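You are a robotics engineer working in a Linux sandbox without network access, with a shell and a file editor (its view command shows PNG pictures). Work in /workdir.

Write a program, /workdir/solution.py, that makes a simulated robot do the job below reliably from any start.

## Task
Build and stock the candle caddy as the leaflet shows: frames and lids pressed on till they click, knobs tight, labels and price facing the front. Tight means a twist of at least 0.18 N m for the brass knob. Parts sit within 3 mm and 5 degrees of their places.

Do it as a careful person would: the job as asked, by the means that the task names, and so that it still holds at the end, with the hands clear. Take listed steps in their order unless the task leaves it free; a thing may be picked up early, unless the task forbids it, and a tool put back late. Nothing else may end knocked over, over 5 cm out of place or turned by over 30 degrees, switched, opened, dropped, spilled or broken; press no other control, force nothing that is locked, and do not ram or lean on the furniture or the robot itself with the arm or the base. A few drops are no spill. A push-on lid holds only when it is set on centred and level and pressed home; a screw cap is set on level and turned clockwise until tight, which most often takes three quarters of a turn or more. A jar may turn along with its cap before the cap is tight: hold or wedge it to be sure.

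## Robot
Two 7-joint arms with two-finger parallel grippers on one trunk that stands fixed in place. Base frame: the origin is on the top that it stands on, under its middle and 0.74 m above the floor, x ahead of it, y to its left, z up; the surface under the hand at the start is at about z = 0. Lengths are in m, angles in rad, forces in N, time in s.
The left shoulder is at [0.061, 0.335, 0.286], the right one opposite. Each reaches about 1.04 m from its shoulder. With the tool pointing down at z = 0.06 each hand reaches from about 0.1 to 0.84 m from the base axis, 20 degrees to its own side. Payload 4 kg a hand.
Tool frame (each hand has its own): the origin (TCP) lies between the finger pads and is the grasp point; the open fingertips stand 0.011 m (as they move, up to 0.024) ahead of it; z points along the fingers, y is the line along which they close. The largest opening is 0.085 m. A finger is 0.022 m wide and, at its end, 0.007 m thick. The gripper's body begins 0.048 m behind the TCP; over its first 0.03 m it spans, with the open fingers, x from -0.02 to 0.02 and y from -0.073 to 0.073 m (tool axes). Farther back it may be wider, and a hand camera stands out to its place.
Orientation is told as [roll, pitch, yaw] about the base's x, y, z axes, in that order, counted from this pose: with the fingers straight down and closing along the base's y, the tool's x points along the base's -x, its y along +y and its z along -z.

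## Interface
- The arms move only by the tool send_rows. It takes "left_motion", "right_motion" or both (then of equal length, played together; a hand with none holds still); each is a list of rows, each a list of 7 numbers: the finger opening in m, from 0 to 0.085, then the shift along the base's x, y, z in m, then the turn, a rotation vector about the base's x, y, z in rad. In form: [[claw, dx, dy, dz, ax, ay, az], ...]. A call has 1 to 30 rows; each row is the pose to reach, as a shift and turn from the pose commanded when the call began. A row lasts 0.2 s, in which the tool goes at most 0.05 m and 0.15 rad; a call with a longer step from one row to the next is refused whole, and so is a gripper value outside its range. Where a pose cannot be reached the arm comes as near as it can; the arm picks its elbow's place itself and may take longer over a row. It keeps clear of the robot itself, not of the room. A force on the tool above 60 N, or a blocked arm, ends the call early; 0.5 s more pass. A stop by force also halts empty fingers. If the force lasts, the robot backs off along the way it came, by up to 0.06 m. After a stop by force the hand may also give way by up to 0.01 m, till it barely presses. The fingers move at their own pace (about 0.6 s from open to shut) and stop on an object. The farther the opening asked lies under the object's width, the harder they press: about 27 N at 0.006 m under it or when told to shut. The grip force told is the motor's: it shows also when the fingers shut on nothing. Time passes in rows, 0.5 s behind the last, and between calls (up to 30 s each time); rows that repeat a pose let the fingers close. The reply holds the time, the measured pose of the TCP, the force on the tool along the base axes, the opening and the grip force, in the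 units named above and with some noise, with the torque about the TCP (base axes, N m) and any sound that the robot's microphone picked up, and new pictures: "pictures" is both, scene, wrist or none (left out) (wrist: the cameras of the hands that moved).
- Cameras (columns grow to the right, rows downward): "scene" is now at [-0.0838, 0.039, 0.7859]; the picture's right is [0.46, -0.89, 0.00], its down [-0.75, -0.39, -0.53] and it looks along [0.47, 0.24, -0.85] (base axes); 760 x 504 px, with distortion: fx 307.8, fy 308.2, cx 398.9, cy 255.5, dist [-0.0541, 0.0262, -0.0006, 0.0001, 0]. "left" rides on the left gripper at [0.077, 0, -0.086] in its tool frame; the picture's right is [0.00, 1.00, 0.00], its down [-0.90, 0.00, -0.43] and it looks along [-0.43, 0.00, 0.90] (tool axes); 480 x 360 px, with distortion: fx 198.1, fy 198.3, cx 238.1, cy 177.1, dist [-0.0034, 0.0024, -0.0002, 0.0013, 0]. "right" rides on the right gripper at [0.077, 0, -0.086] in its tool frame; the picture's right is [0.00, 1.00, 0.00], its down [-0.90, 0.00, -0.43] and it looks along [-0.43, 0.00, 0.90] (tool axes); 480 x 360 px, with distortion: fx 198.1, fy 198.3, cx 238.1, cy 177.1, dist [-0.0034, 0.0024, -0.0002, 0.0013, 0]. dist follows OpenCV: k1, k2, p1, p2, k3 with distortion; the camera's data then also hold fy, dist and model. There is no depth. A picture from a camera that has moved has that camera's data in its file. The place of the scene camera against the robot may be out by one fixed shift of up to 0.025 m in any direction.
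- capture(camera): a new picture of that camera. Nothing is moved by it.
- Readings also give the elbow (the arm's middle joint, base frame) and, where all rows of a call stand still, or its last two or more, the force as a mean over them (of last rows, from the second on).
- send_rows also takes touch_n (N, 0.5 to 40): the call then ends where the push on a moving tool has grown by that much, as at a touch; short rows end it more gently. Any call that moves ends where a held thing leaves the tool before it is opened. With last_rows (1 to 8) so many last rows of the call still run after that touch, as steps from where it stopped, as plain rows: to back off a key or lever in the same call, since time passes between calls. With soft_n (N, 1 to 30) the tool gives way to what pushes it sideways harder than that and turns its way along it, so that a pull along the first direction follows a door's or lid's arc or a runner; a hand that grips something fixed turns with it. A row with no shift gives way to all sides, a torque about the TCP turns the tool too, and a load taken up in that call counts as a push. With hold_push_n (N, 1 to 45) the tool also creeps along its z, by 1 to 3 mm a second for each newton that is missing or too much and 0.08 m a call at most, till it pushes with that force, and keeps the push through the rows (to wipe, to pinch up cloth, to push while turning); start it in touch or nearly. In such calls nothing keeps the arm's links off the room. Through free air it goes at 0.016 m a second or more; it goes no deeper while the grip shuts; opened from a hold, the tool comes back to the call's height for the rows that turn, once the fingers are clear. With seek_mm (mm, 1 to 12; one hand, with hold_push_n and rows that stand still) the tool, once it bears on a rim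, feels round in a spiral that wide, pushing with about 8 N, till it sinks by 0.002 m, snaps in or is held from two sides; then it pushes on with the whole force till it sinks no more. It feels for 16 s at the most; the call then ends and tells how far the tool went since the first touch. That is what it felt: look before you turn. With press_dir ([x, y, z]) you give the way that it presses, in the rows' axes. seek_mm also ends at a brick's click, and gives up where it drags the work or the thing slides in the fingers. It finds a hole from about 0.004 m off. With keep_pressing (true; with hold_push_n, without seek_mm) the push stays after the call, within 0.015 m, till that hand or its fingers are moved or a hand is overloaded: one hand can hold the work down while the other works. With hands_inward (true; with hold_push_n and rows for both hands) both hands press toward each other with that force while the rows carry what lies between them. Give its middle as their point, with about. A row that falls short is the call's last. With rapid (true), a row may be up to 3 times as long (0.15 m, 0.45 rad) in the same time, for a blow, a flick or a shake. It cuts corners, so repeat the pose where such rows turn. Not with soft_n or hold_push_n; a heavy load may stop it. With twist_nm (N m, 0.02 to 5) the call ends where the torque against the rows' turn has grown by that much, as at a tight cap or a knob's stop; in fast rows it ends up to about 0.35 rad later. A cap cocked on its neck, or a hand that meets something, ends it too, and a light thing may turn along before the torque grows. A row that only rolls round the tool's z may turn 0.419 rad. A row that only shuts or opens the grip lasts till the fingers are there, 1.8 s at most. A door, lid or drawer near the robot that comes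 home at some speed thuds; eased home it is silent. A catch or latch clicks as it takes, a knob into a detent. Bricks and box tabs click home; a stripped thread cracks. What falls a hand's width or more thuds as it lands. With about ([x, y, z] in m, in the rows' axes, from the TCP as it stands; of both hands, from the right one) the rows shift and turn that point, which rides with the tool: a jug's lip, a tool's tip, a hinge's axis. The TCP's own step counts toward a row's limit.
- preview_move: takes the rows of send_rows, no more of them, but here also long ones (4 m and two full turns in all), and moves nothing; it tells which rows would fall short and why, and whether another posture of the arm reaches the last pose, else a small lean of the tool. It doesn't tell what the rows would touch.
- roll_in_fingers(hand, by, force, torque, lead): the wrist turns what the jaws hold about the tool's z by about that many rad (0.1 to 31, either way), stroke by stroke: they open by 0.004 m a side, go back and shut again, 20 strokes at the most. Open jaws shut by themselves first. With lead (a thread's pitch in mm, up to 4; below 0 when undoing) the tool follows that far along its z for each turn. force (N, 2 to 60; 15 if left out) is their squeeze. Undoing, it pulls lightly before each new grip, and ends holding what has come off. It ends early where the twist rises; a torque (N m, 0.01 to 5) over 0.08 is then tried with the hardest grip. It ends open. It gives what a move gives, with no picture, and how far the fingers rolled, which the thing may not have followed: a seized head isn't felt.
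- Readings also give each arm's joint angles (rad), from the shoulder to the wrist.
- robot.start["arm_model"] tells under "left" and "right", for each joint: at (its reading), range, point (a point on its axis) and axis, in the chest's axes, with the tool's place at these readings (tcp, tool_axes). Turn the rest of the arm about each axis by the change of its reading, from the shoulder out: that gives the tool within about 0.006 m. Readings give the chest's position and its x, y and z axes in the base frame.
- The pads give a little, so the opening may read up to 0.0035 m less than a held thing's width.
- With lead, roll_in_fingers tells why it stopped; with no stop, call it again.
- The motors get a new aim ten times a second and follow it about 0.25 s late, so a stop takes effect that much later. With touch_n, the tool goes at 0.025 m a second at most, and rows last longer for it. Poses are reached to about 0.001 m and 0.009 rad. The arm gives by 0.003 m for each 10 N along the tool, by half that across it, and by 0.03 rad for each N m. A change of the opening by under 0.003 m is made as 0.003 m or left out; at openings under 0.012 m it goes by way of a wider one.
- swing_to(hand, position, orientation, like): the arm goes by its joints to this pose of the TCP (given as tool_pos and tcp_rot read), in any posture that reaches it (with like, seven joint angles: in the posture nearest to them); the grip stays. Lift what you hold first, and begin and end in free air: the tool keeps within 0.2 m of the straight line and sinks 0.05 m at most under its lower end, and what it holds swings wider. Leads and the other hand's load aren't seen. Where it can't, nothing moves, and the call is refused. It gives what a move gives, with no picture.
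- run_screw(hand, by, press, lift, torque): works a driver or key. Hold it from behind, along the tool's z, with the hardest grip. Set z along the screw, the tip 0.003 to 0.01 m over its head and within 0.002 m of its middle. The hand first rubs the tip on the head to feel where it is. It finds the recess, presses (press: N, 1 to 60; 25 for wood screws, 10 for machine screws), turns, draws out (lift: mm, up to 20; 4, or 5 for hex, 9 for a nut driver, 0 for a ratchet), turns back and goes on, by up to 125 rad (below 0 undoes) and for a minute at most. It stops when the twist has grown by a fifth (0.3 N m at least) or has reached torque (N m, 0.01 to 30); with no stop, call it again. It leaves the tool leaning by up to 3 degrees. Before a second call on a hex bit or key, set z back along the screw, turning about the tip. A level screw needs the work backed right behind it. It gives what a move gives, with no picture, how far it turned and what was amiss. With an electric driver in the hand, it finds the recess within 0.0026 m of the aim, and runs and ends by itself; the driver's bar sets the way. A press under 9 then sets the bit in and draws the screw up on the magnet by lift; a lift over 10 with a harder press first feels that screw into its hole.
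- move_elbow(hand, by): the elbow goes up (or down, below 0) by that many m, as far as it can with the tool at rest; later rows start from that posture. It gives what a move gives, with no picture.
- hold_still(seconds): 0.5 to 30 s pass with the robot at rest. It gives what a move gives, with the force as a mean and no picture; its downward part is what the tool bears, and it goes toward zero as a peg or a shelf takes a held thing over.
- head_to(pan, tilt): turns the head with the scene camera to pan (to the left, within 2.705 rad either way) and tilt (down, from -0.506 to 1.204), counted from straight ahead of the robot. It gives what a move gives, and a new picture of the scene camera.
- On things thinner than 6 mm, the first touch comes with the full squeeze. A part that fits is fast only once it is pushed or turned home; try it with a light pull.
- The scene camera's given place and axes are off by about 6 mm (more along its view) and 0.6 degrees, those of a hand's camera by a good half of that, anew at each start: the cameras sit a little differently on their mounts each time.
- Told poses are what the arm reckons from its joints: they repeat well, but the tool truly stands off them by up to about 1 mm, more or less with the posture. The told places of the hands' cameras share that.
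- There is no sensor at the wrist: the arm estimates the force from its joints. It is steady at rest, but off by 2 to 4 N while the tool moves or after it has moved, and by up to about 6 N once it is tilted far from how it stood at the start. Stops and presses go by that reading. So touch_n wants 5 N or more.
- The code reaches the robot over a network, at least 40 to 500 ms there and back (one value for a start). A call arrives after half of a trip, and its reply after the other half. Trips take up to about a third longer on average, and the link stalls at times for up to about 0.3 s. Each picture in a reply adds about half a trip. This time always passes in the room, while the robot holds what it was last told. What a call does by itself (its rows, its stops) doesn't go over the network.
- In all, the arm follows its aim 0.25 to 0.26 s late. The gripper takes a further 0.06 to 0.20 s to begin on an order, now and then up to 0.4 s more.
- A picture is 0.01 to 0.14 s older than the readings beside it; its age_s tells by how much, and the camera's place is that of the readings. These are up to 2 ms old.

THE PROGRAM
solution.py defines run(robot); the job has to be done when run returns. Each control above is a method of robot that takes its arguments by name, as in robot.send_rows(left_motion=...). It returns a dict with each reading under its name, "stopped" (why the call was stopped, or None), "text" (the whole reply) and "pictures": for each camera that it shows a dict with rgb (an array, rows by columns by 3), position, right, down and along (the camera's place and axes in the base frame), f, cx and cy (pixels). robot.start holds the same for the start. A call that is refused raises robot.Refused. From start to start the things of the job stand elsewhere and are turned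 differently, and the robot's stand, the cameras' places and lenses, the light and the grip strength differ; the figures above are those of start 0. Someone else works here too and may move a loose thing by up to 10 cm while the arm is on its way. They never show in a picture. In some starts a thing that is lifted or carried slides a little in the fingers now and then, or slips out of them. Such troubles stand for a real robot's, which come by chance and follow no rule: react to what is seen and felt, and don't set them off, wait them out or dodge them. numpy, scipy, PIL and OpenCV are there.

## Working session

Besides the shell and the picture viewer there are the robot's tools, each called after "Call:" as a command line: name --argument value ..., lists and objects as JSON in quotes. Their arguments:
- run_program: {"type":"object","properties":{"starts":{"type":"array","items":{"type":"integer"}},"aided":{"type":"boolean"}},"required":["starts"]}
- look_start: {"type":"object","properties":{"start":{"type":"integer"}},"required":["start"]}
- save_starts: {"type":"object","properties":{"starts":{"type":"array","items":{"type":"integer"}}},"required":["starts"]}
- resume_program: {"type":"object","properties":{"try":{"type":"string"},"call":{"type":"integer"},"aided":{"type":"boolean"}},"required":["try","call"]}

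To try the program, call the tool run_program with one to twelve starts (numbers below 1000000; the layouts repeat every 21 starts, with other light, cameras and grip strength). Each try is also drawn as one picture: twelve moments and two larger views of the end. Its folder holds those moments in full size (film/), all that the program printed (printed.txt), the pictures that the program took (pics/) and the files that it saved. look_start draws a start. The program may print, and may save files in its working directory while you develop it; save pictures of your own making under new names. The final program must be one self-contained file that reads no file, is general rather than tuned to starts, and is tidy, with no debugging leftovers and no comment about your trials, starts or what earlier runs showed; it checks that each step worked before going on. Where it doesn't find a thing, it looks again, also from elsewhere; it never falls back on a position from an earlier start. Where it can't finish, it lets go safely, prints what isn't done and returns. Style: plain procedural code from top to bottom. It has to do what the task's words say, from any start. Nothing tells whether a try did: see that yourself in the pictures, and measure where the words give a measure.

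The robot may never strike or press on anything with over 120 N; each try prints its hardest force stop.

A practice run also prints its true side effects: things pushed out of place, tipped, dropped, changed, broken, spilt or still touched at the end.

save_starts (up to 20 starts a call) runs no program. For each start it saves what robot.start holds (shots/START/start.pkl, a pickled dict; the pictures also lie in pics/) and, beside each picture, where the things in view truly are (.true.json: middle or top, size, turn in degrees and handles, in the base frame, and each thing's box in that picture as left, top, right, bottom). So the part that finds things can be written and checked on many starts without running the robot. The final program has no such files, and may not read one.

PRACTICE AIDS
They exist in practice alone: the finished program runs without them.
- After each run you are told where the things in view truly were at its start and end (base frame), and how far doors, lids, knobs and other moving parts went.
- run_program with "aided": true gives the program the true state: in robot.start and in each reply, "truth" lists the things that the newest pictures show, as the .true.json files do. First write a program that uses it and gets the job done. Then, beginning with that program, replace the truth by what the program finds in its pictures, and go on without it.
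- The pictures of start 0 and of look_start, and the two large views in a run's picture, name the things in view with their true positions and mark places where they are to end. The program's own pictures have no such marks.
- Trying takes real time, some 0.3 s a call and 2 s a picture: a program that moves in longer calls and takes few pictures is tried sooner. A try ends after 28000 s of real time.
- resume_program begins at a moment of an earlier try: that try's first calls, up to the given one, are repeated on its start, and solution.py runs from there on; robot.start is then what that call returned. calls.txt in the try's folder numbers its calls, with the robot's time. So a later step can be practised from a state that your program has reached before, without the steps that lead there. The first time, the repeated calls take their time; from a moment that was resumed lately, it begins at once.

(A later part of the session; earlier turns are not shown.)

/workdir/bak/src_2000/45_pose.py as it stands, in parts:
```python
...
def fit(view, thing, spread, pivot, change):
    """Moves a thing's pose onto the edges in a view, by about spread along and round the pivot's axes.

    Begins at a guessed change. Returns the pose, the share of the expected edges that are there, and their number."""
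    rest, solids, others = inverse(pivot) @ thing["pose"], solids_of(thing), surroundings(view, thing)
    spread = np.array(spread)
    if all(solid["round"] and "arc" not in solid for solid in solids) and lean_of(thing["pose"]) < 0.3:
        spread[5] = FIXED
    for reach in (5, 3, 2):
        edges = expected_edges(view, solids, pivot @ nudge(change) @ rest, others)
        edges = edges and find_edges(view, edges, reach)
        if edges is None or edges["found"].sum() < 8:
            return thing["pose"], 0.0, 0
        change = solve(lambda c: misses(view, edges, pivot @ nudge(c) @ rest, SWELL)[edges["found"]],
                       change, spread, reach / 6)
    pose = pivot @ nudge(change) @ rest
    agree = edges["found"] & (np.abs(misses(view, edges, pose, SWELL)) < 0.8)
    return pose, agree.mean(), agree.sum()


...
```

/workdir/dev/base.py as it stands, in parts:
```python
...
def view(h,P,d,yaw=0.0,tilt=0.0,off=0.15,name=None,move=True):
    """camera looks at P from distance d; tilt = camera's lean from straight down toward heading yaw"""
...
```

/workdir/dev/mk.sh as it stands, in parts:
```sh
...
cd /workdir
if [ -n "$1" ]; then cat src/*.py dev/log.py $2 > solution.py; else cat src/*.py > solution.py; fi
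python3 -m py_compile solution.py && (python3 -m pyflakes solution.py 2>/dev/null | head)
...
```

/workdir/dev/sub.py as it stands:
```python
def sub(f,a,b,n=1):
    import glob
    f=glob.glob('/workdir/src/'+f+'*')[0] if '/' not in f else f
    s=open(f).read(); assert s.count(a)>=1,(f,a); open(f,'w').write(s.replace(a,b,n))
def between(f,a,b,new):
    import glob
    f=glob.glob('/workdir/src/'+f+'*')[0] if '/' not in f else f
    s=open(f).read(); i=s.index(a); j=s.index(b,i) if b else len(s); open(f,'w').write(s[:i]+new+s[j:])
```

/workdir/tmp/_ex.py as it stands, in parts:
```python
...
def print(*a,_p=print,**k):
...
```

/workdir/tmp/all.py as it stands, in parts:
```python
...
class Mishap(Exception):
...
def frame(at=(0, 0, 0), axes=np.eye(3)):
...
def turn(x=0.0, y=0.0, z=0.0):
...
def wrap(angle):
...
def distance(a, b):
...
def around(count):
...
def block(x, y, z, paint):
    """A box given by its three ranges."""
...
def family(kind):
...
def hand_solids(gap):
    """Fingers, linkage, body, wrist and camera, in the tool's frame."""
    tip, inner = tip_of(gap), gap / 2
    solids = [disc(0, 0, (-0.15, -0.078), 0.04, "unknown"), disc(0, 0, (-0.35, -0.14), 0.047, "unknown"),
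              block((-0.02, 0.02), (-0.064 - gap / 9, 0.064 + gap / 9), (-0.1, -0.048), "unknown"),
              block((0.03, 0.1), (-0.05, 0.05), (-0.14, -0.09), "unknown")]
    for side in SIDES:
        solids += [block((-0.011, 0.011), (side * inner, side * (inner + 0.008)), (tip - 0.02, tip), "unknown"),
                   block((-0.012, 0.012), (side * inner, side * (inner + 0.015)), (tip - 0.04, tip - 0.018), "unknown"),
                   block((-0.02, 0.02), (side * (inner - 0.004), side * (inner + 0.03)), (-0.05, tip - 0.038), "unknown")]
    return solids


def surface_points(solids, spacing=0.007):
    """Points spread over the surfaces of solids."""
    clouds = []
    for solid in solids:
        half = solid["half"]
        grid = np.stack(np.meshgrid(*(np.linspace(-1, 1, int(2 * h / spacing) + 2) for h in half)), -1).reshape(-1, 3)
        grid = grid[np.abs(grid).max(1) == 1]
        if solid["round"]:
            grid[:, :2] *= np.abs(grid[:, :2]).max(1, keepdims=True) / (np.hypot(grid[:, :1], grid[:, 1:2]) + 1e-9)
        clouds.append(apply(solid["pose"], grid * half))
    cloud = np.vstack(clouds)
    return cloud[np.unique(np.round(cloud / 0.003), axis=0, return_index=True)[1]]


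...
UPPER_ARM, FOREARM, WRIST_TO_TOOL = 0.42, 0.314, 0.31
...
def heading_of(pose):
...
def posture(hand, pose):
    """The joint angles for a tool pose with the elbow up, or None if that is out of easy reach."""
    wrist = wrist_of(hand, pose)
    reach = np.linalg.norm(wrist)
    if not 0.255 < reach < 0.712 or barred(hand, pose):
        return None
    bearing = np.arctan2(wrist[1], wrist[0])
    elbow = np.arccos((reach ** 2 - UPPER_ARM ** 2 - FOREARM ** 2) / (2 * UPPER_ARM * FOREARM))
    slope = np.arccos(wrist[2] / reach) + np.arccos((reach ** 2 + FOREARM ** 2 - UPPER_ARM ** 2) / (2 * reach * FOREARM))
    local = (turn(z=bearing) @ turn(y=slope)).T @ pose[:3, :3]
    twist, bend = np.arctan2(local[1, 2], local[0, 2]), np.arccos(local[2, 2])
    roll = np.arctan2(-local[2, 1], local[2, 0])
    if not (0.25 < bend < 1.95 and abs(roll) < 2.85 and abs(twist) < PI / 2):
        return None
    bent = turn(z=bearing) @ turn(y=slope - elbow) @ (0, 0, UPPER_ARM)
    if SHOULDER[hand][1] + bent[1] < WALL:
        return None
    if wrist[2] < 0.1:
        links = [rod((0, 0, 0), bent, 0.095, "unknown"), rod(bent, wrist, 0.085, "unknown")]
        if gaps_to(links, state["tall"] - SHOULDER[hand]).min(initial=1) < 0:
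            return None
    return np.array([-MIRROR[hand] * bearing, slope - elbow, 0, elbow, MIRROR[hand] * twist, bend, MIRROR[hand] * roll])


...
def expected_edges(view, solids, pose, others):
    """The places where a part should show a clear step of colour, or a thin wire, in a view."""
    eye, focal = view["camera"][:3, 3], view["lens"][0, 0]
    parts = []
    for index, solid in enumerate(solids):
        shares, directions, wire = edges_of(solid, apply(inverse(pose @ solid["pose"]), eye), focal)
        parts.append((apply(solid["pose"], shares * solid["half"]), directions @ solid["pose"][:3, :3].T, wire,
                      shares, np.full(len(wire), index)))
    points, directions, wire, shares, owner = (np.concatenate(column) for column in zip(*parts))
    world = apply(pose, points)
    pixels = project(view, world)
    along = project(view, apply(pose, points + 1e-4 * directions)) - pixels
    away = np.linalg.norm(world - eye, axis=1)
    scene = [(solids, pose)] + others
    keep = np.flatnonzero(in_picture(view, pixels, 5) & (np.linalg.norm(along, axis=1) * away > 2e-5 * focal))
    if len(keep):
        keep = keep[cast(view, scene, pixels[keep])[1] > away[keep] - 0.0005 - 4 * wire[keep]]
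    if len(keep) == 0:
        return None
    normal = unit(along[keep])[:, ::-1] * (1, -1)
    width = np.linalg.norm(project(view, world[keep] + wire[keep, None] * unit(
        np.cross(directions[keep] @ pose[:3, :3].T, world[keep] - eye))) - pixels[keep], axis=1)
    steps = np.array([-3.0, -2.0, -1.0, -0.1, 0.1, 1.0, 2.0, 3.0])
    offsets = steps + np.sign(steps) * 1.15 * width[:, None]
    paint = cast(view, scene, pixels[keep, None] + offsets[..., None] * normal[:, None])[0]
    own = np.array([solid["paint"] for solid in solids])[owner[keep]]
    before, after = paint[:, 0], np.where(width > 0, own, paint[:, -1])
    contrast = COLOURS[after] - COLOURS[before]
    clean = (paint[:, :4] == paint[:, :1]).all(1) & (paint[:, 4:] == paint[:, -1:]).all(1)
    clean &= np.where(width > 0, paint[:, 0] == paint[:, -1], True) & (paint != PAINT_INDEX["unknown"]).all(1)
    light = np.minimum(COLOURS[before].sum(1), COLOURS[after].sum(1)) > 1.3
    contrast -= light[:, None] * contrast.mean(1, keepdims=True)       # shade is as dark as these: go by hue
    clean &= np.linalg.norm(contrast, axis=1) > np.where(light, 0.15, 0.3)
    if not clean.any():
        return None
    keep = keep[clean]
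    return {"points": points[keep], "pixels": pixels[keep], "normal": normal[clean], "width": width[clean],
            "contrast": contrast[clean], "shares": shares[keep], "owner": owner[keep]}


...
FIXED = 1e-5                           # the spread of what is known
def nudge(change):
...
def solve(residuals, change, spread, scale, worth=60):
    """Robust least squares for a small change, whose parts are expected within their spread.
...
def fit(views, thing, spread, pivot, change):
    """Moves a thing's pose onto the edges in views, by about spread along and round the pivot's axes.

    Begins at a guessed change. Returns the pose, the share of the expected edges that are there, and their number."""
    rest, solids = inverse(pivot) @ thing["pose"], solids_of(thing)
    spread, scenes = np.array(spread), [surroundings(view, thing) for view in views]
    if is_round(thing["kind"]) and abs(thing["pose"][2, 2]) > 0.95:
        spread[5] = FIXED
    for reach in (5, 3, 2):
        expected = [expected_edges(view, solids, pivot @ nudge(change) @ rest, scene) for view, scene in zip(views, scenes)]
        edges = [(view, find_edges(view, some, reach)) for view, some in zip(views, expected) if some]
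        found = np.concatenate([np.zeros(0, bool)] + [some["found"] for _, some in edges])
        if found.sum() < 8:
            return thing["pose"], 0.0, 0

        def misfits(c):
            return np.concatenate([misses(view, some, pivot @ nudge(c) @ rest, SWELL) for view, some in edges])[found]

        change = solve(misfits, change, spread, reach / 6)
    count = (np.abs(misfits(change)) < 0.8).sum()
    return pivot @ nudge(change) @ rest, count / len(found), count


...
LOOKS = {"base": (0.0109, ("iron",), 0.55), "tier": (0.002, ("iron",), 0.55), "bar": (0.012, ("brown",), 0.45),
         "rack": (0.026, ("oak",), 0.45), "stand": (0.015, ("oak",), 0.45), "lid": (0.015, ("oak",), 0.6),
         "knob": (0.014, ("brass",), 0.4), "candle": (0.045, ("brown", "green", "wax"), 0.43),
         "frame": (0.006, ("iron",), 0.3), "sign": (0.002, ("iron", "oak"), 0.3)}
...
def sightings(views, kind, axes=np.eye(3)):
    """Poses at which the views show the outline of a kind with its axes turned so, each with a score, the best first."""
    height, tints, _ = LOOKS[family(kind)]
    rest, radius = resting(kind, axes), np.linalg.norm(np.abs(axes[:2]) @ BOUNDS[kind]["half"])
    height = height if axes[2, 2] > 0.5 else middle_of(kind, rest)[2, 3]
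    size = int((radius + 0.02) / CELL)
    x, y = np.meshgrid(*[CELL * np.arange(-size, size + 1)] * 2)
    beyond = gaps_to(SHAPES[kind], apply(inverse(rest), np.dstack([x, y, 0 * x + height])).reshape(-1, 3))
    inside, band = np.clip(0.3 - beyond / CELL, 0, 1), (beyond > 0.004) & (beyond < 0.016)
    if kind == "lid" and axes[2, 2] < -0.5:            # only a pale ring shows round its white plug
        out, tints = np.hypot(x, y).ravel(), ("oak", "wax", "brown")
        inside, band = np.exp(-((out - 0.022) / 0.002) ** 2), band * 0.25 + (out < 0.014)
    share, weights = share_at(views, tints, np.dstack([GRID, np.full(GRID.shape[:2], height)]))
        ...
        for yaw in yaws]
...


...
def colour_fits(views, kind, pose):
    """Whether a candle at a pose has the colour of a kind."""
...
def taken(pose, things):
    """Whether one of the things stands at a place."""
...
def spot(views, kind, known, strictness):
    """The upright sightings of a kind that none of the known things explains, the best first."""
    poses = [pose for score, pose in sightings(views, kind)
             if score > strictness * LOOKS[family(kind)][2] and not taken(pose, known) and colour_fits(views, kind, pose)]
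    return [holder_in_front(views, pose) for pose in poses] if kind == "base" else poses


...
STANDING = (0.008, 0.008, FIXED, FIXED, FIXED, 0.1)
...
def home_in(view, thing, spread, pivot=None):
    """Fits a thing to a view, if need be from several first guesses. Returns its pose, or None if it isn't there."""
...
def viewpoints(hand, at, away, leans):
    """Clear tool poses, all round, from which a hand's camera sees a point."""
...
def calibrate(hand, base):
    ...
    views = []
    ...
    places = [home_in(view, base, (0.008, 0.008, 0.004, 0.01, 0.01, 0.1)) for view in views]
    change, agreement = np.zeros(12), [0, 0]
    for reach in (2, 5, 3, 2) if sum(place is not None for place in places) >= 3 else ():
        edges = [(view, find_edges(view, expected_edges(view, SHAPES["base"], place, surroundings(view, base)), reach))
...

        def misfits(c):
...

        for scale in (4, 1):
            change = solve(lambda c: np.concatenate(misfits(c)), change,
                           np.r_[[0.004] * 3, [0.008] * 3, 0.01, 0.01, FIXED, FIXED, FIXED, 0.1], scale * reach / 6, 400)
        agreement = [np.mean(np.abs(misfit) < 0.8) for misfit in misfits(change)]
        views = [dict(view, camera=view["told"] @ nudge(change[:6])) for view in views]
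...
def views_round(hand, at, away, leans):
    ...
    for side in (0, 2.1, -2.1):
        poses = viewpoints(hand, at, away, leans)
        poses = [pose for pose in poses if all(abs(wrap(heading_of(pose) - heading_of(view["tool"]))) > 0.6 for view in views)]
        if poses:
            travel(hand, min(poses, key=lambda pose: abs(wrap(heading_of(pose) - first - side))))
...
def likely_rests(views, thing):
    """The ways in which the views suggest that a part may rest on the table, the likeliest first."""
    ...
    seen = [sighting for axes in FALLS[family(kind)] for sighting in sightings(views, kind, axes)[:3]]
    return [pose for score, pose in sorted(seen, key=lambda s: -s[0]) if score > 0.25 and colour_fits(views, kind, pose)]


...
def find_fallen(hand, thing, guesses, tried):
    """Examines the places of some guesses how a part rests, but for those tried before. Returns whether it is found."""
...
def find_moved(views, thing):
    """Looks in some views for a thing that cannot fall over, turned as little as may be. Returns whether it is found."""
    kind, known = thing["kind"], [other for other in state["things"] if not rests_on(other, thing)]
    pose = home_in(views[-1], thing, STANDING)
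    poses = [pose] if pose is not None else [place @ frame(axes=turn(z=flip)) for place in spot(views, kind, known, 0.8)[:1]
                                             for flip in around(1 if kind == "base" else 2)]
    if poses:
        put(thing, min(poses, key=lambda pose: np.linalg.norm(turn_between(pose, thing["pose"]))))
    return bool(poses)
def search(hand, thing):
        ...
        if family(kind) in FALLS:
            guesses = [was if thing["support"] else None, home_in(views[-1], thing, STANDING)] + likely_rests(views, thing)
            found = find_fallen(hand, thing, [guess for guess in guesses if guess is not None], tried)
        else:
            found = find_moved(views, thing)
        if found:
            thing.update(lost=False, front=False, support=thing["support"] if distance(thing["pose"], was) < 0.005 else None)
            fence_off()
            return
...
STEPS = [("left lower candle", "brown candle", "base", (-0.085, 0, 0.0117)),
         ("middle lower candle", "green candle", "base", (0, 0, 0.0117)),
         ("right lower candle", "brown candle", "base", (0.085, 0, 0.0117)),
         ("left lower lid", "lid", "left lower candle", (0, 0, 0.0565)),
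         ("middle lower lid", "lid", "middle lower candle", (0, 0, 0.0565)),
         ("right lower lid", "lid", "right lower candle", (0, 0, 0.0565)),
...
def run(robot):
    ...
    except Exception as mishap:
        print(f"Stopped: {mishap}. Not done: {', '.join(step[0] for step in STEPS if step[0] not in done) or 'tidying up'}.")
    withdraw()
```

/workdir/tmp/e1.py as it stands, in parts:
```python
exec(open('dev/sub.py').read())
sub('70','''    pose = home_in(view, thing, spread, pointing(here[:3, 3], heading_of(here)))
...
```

```bash
cd /workdir; cat > tmp/ed1.py <<'EOF'
exec(open('dev/sub.py').read())
import glob
sub('40','''    for index, solid in enumerate(solids):
        shares, directions''','''    for solid in solids:
        shares, directions''')
sub('40','''                      shares, np.full(len(wire), index)))
    points, directions, wire, shares, owner =''','''                      np.full(len(wire), solid["paint"])))
    points, directions, wire, own =''')
sub('40','''    own = np.array([solid["paint"] for solid in solids])[owner[keep]]
    before, after = paint[:, 0], np.where(width > 0, own, paint[:, -1])''','''    before, after = paint[:, 0], np.where(width > 0, own[keep], paint[:, -1])''')
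sub('40','''"contrast": contrast[clean], "shares": shares[keep], "owner": owner[keep]}''','''"contrast": contrast[clean]}''')
sub('22','''        solids += [block((-0.011, 0.011), (side * inner, side * (inner + 0.008)), (tip - 0.02, tip), "unknown"),
                   block((-0.012, 0.012), (side * inner, side * (inner + 0.015)), (tip - 0.04, tip - 0.018), "unknown"),
                   block((-0.02, 0.02), (side * (inner - 0.004), side * (inner + 0.03)), (-0.05, tip - 0.038), "unknown")]
''','''        solids += [block((-0.011, 0.011), side * (inner + np.r_[0, 0.008]), (tip - 0.02, tip), "unknown"),
                   block((-0.012, 0.012), side * (inner + np.r_[0, 0.015]), (tip - 0.04, tip - 0.018), "unknown"),
                   block((-0.02, 0.02), side * (inner + np.r_[-0.004, 0.03]), (-0.05, tip - 0.038), "unknown")]
''')
sub('30','''    slope = np.arccos(wrist[2] / reach) + np.arccos((reach ** 2 + FOREARM ** 2 - UPPER_ARM ** 2) / (2 * reach * FOREARM))
''','''    slope = np.arccos(wrist[2] / reach)
    slope += np.arccos((reach ** 2 + FOREARM ** 2 - UPPER_ARM ** 2) / (2 * reach * FOREARM))
''')
sub('45','''        expected = [expected_edges(view, solids, pivot @ nudge(change) @ rest, scene) for view, scene in zip(views, scenes)]
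''','''        pose = pivot @ nudge(change) @ rest
        expected = [expected_edges(view, solids, pose, scene) for view, scene in zip(views, scenes)]
''')
sub('50','''"""Poses at which the views show the outline of a kind with its axes turned so, each with a score, the best first."""''','''"""Scores and poses at which the views show the outline of a kind with its axes turned so, the best first."""''')
sub('50','''    poses = [pose for score, pose in sightings(views, kind)
             if score > strictness * LOOKS[family(kind)][2] and not taken(pose, known) and colour_fits(views, kind, pose)]
''','''    least = strictness * LOOKS[family(kind)][2]
    poses = [pose for score, pose in sightings(views, kind)
             if score > least and not taken(pose, known) and colour_fits(views, kind, pose)]
''')
sub('55','''        for scale in (4, 1):
            change = solve(lambda c: np.concatenate(misfits(c)), change,
                           np.r_[[0.004] * 3, [0.008] * 3, 0.01, 0.01, FIXED, FIXED, FIXED, 0.1], scale * reach / 6, 400)
''','''        for scale in (4, 1):
            change = solve(lambda c: np.concatenate(misfits(c)), change, spread, scale * reach / 6, 400)
''')
sub('55','''    change, agreement = np.zeros(12), [0, 0]
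''','''    change, agreement = np.zeros(12), [0, 0]           # of the camera's mount, then of the base's pose
    spread = np.r_[[0.004] * 3, [0.008] * 3, 0.01, 0.01, FIXED, FIXED, FIXED, 0.1]
''')
sub('55','''        poses = viewpoints(hand, at, away, leans)
        poses = [pose for pose in poses if all(abs(wrap(heading_of(pose) - heading_of(view["tool"]))) > 0.6 for view in views)]
''','''        poses = [pose for pose in viewpoints(hand, at, away, leans)
                 if all(abs(wrap(heading_of(pose) - heading_of(view["tool"]))) > 0.6 for view in views)]
''')
sub('55','''    return [pose for score, pose in sorted(seen, key=lambda s: -s[0]) if score > 0.25 and colour_fits(views, kind, pose)]
''','''    seen.sort(key=lambda sighting: -sighting[0])
    return [pose for score, pose in seen if score > 0.25 and colour_fits(views, kind, pose)]
''')
sub('55','''"""Looks in some views for a thing that cannot fall over, turned as little as may be. Returns whether it is found."""''','''"""Looks in views for a thing that cannot fall over, turned as little as may be. Returns whether it is found."""''')
sub('55','''    poses = [pose] if pose is not None else [place @ frame(axes=turn(z=flip)) for place in spot(views, kind, known, 0.8)[:1]
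                                             for flip in around(1 if kind == "base" else 2)]
''','''    poses = [pose] if pose is not None else [
        place @ frame(axes=turn(z=flip))
        for place in spot(views, kind, known, 0.8)[:1] for flip in around(1 if kind == "base" else 2)]
''')
sub('55','''            guesses = [was if thing["support"] else None, home_in(views[-1], thing, STANDING)] + likely_rests(views, thing)
            found = find_fallen(hand, thing, [guess for guess in guesses if guess is not None], tried)
''','''            close_by = (was if thing["support"] else None, home_in(views[-1], thing, STANDING))
            guesses = [pose for pose in close_by if pose is not None] + likely_rests(views, thing)
            found = find_fallen(hand, thing, guesses, tried)
''')
sub('55','''            thing.update(lost=False, front=False, support=thing["support"] if distance(thing["pose"], was) < 0.005 else None)
''','''            stayed = distance(thing["pose"], was) < 0.005
            thing.update(lost=False, front=False, support=thing["support"] if stayed else None)
''')
sub('90','''        print(f"Stopped: {mishap}. Not done: {', '.join(step[0] for step in STEPS if step[0] not in done) or 'tidying up'}.")
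''','''        left = ", ".join(name for name, *_ in STEPS if name not in done)
        print(f"Stopped: {mishap}. Not done: {left or 'the last checks and tidying up'}.")
''')
for f in sorted(glob.glob('src/*.py')):
    s=open(f).read().strip('\n'); open(f,'w').write(('' if '10_' in f else '\n\n')+s+'\n')
EOF
python3 tmp/ed1.py; cat src/*.py > tmp/all.py; awk 'length>120{print FILENAME":"FNR": "length}' src/*.py; python3 - <<'EOF'
import re
s=open('/workdir/tmp/all.py').read()
print(len(re.findall(r'\n{4,}',s)), [m for m in re.findall(r'(.{0,30})\n{1,2}(?:def |class )(\w+)',s) if m[0].strip()][:10])
EOF
grep -n -B3 -A3 "^# -----" tmp/all.py | cut -c1-90 | head -90; sed -n '/^def begin/,$p' src/90_run.py
```

```text
0 [('--------------------- geometry', 'frame')]
19-    """Something went wrong; the step has to be begun again."""
20-
21-
22:# ---------------------------------------------------------------- geometry
23-
24-def frame(at=(0, 0, 0), axes=np.eye(3)):
25-    pose = np.eye(4)
--
90-    return np.arange(count) * 2 * PI / count
91-
92-
93:# ---------------------------------------------------------------- shapes of the parts
94-
95-# Colours as shares of the table's colour. Nothing is measured against "unknown".
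96-PAINTS = {"table": (1.0, 1.0, 1.0), "iron": (0.29, 0.28, 0.27), "hole": (0.08, 0.08, 0.
--
251-    return frame((*-(points.min(0) + points.max(0))[:2] / 2, -points[:, 2].min()), axe
252-
253-
254:# ---------------------------------------------------------------- moving the arms
255-
256-HANDS = ("left", "right")
257-MIRROR = {"left": 1, "right": -1}
--
599-            poses, may_restart = set_out(hand, goal), False
600-
601-
602:# ---------------------------------------------------------------- fitting shapes to p
603-
604-CORNERS = np.array([(x, y, z) for x in (-1, 1) for y in (-1, 1) for z in (-1, 1)], flo
605-SWELL = -0.1                           # pixels by which dark things seem larger
--
873-    return dict(view, rgb=view["rgb"] / np.median(colours[brightness >= np.percentile(
874-
875-
876:# ---------------------------------------------------------------- finding things on t
877-
878-# Mean and spread of log brightness, log red/green and log green/blue, with the table 
879-TINTS = {"table": ((-0.15, 0.0, 0.01), (0.25, 0.03, 0.05)), "floor": ((-0.2, 0.03, 0.1
--
977-    return [holder_in_front(views, pose) for pose in poses] if kind == "base" else pos
978-
979-
980:# ---------------------------------------------------------------- looking at things
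981-
982-ON_TABLE = {"base": 1, "tier": 1, "bar": 1, "rack": 1, "lid": 5, "stand": 1, "knob": 2
983-            "green candle": 2, "brown candle": 3}
--
1296-    return None
1297-
1298-
1299:# ---------------------------------------------------------------- choosing hand and 
1300-
1301-# How a kind of part is handled:
1302-#   spots       points between the pads, the best first; lowest: the height down to w
--
1428-    return best[1]
1429-
1430-
1431:# ---------------------------------------------------------------- taking and setting
1432-
1433-NEARBY = (0.002, 0.002, FIXED, FIXED, FIXED, 0.01)
1434-PERCHED = (0.0005, 0.002, 0.003, 0.02, 0.02, 0.01)
--
1591-    raise last
1592-
1593-
1594:# ---------------------------------------------------------------- the steps of the l
1595-
1596-# Name, kind of part, what it goes on, and where on that.
1597-STEPS = [("left lower candle", "brown candle", "base", (-0.085, 0, 0.0117)),
def begin(robot):
    """Notes what is known before the robot has looked round."""
    state.update(robot=robot, readings=dict(robot.start), things=[], load=None, heard="", clicks=0, parked=set(),
                 mishaps=0, open=TABLE_TOP, fixtures=TRUNK, seen=np.zeros((0, 3)))
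    state["aim"] = {hand: tool(hand) for hand in HANDS}
    state["gap"] = {hand: OPEN for hand in HANDS}
    state["mount"] = {hand: np.eye(4) for hand in HANDS}


def withdraw():
    """Sets down whatever is still held, and takes both hands clear."""
    load = state["load"]
    for last_resort in (False, True):
        try:
            if state["load"] and holding():
                if last_resort:
                    glide(load["hand"], above(tool(load["hand"]), -load["thing"]["pose"][2, 3] - 0.01), touch_n=TOUCH)
                    let_go(None, load["thing"]["pose"])
                else:
                    put_back()
        except Mishap as mishap:
            print(f"While letting go: {mishap}")
    state["load"] = None
    for hand in HANDS:
        try:
            park(hand)
        except Mishap as mishap:
            print(f"While taking the {hand} hand clear: {mishap}")


def run(robot):
    begin(robot)
    done = {}
    try:
        persist(survey)
        done["base"] = state["base"] = part_of("base")
        for hand in HANDS[::-1]:
            persist(calibrate, hand, done["base"])
        for name, kind, support, at in STEPS:
            if kind == "tier":
                persist(make_room)
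            part = easiest(kind, done[support]["pose"] @ frame(at), done.values())
            persist(install, part, done[support], frame(at))
            done[name] = part
        if "home" in part_of("stand"):
            persist(carry, part_of("stand"), part_of("stand")["home"])
        print("The caddy is built and stocked." if persist(press_frames) else "Not done: a frame has not clicked back.")
    except Exception as mishap:
        left = ", ".join(name for name, *_ in STEPS if name not in done)
        print(f"Stopped: {mishap}. Not done: {left or 'the last checks and tidying up'}.")
    withdraw()
```

```bash
cd /workdir && cat dev/mk.sh && dev/mk.sh log && wc -l solution.py src/*.py
```

```text
#!/bin/bash
# mk.sh: final build; mk.sh log [experiment file]: with logging
cd /workdir
if [ -n "$1" ]; then cat src/*.py dev/log.py $2 > solution.py; else cat src/*.py > solution.py; fi
python3 -m py_compile solution.py && (python3 -m pyflakes solution.py 2>/dev/null | head)
(cd tmp && python3 -c "import runpy; runpy.run_path('../solution.py')")
python3 dev/smoke.py 2>&1 | tail -3
smoke ok
  2068 solution.py
    90 src/10_head.py
    33 src/20_solids.py
   128 src/22_parts.py
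   348 src/30_arms.py
   183 src/40_fit.py
    91 src/45_pose.py
   104 src/50_find.py
   319 src/55_look.py
   132 src/60_plan.py
   163 src/70_handle.py
   304 src/80_steps.py
    53 src/90_run.py
  4016 total
```

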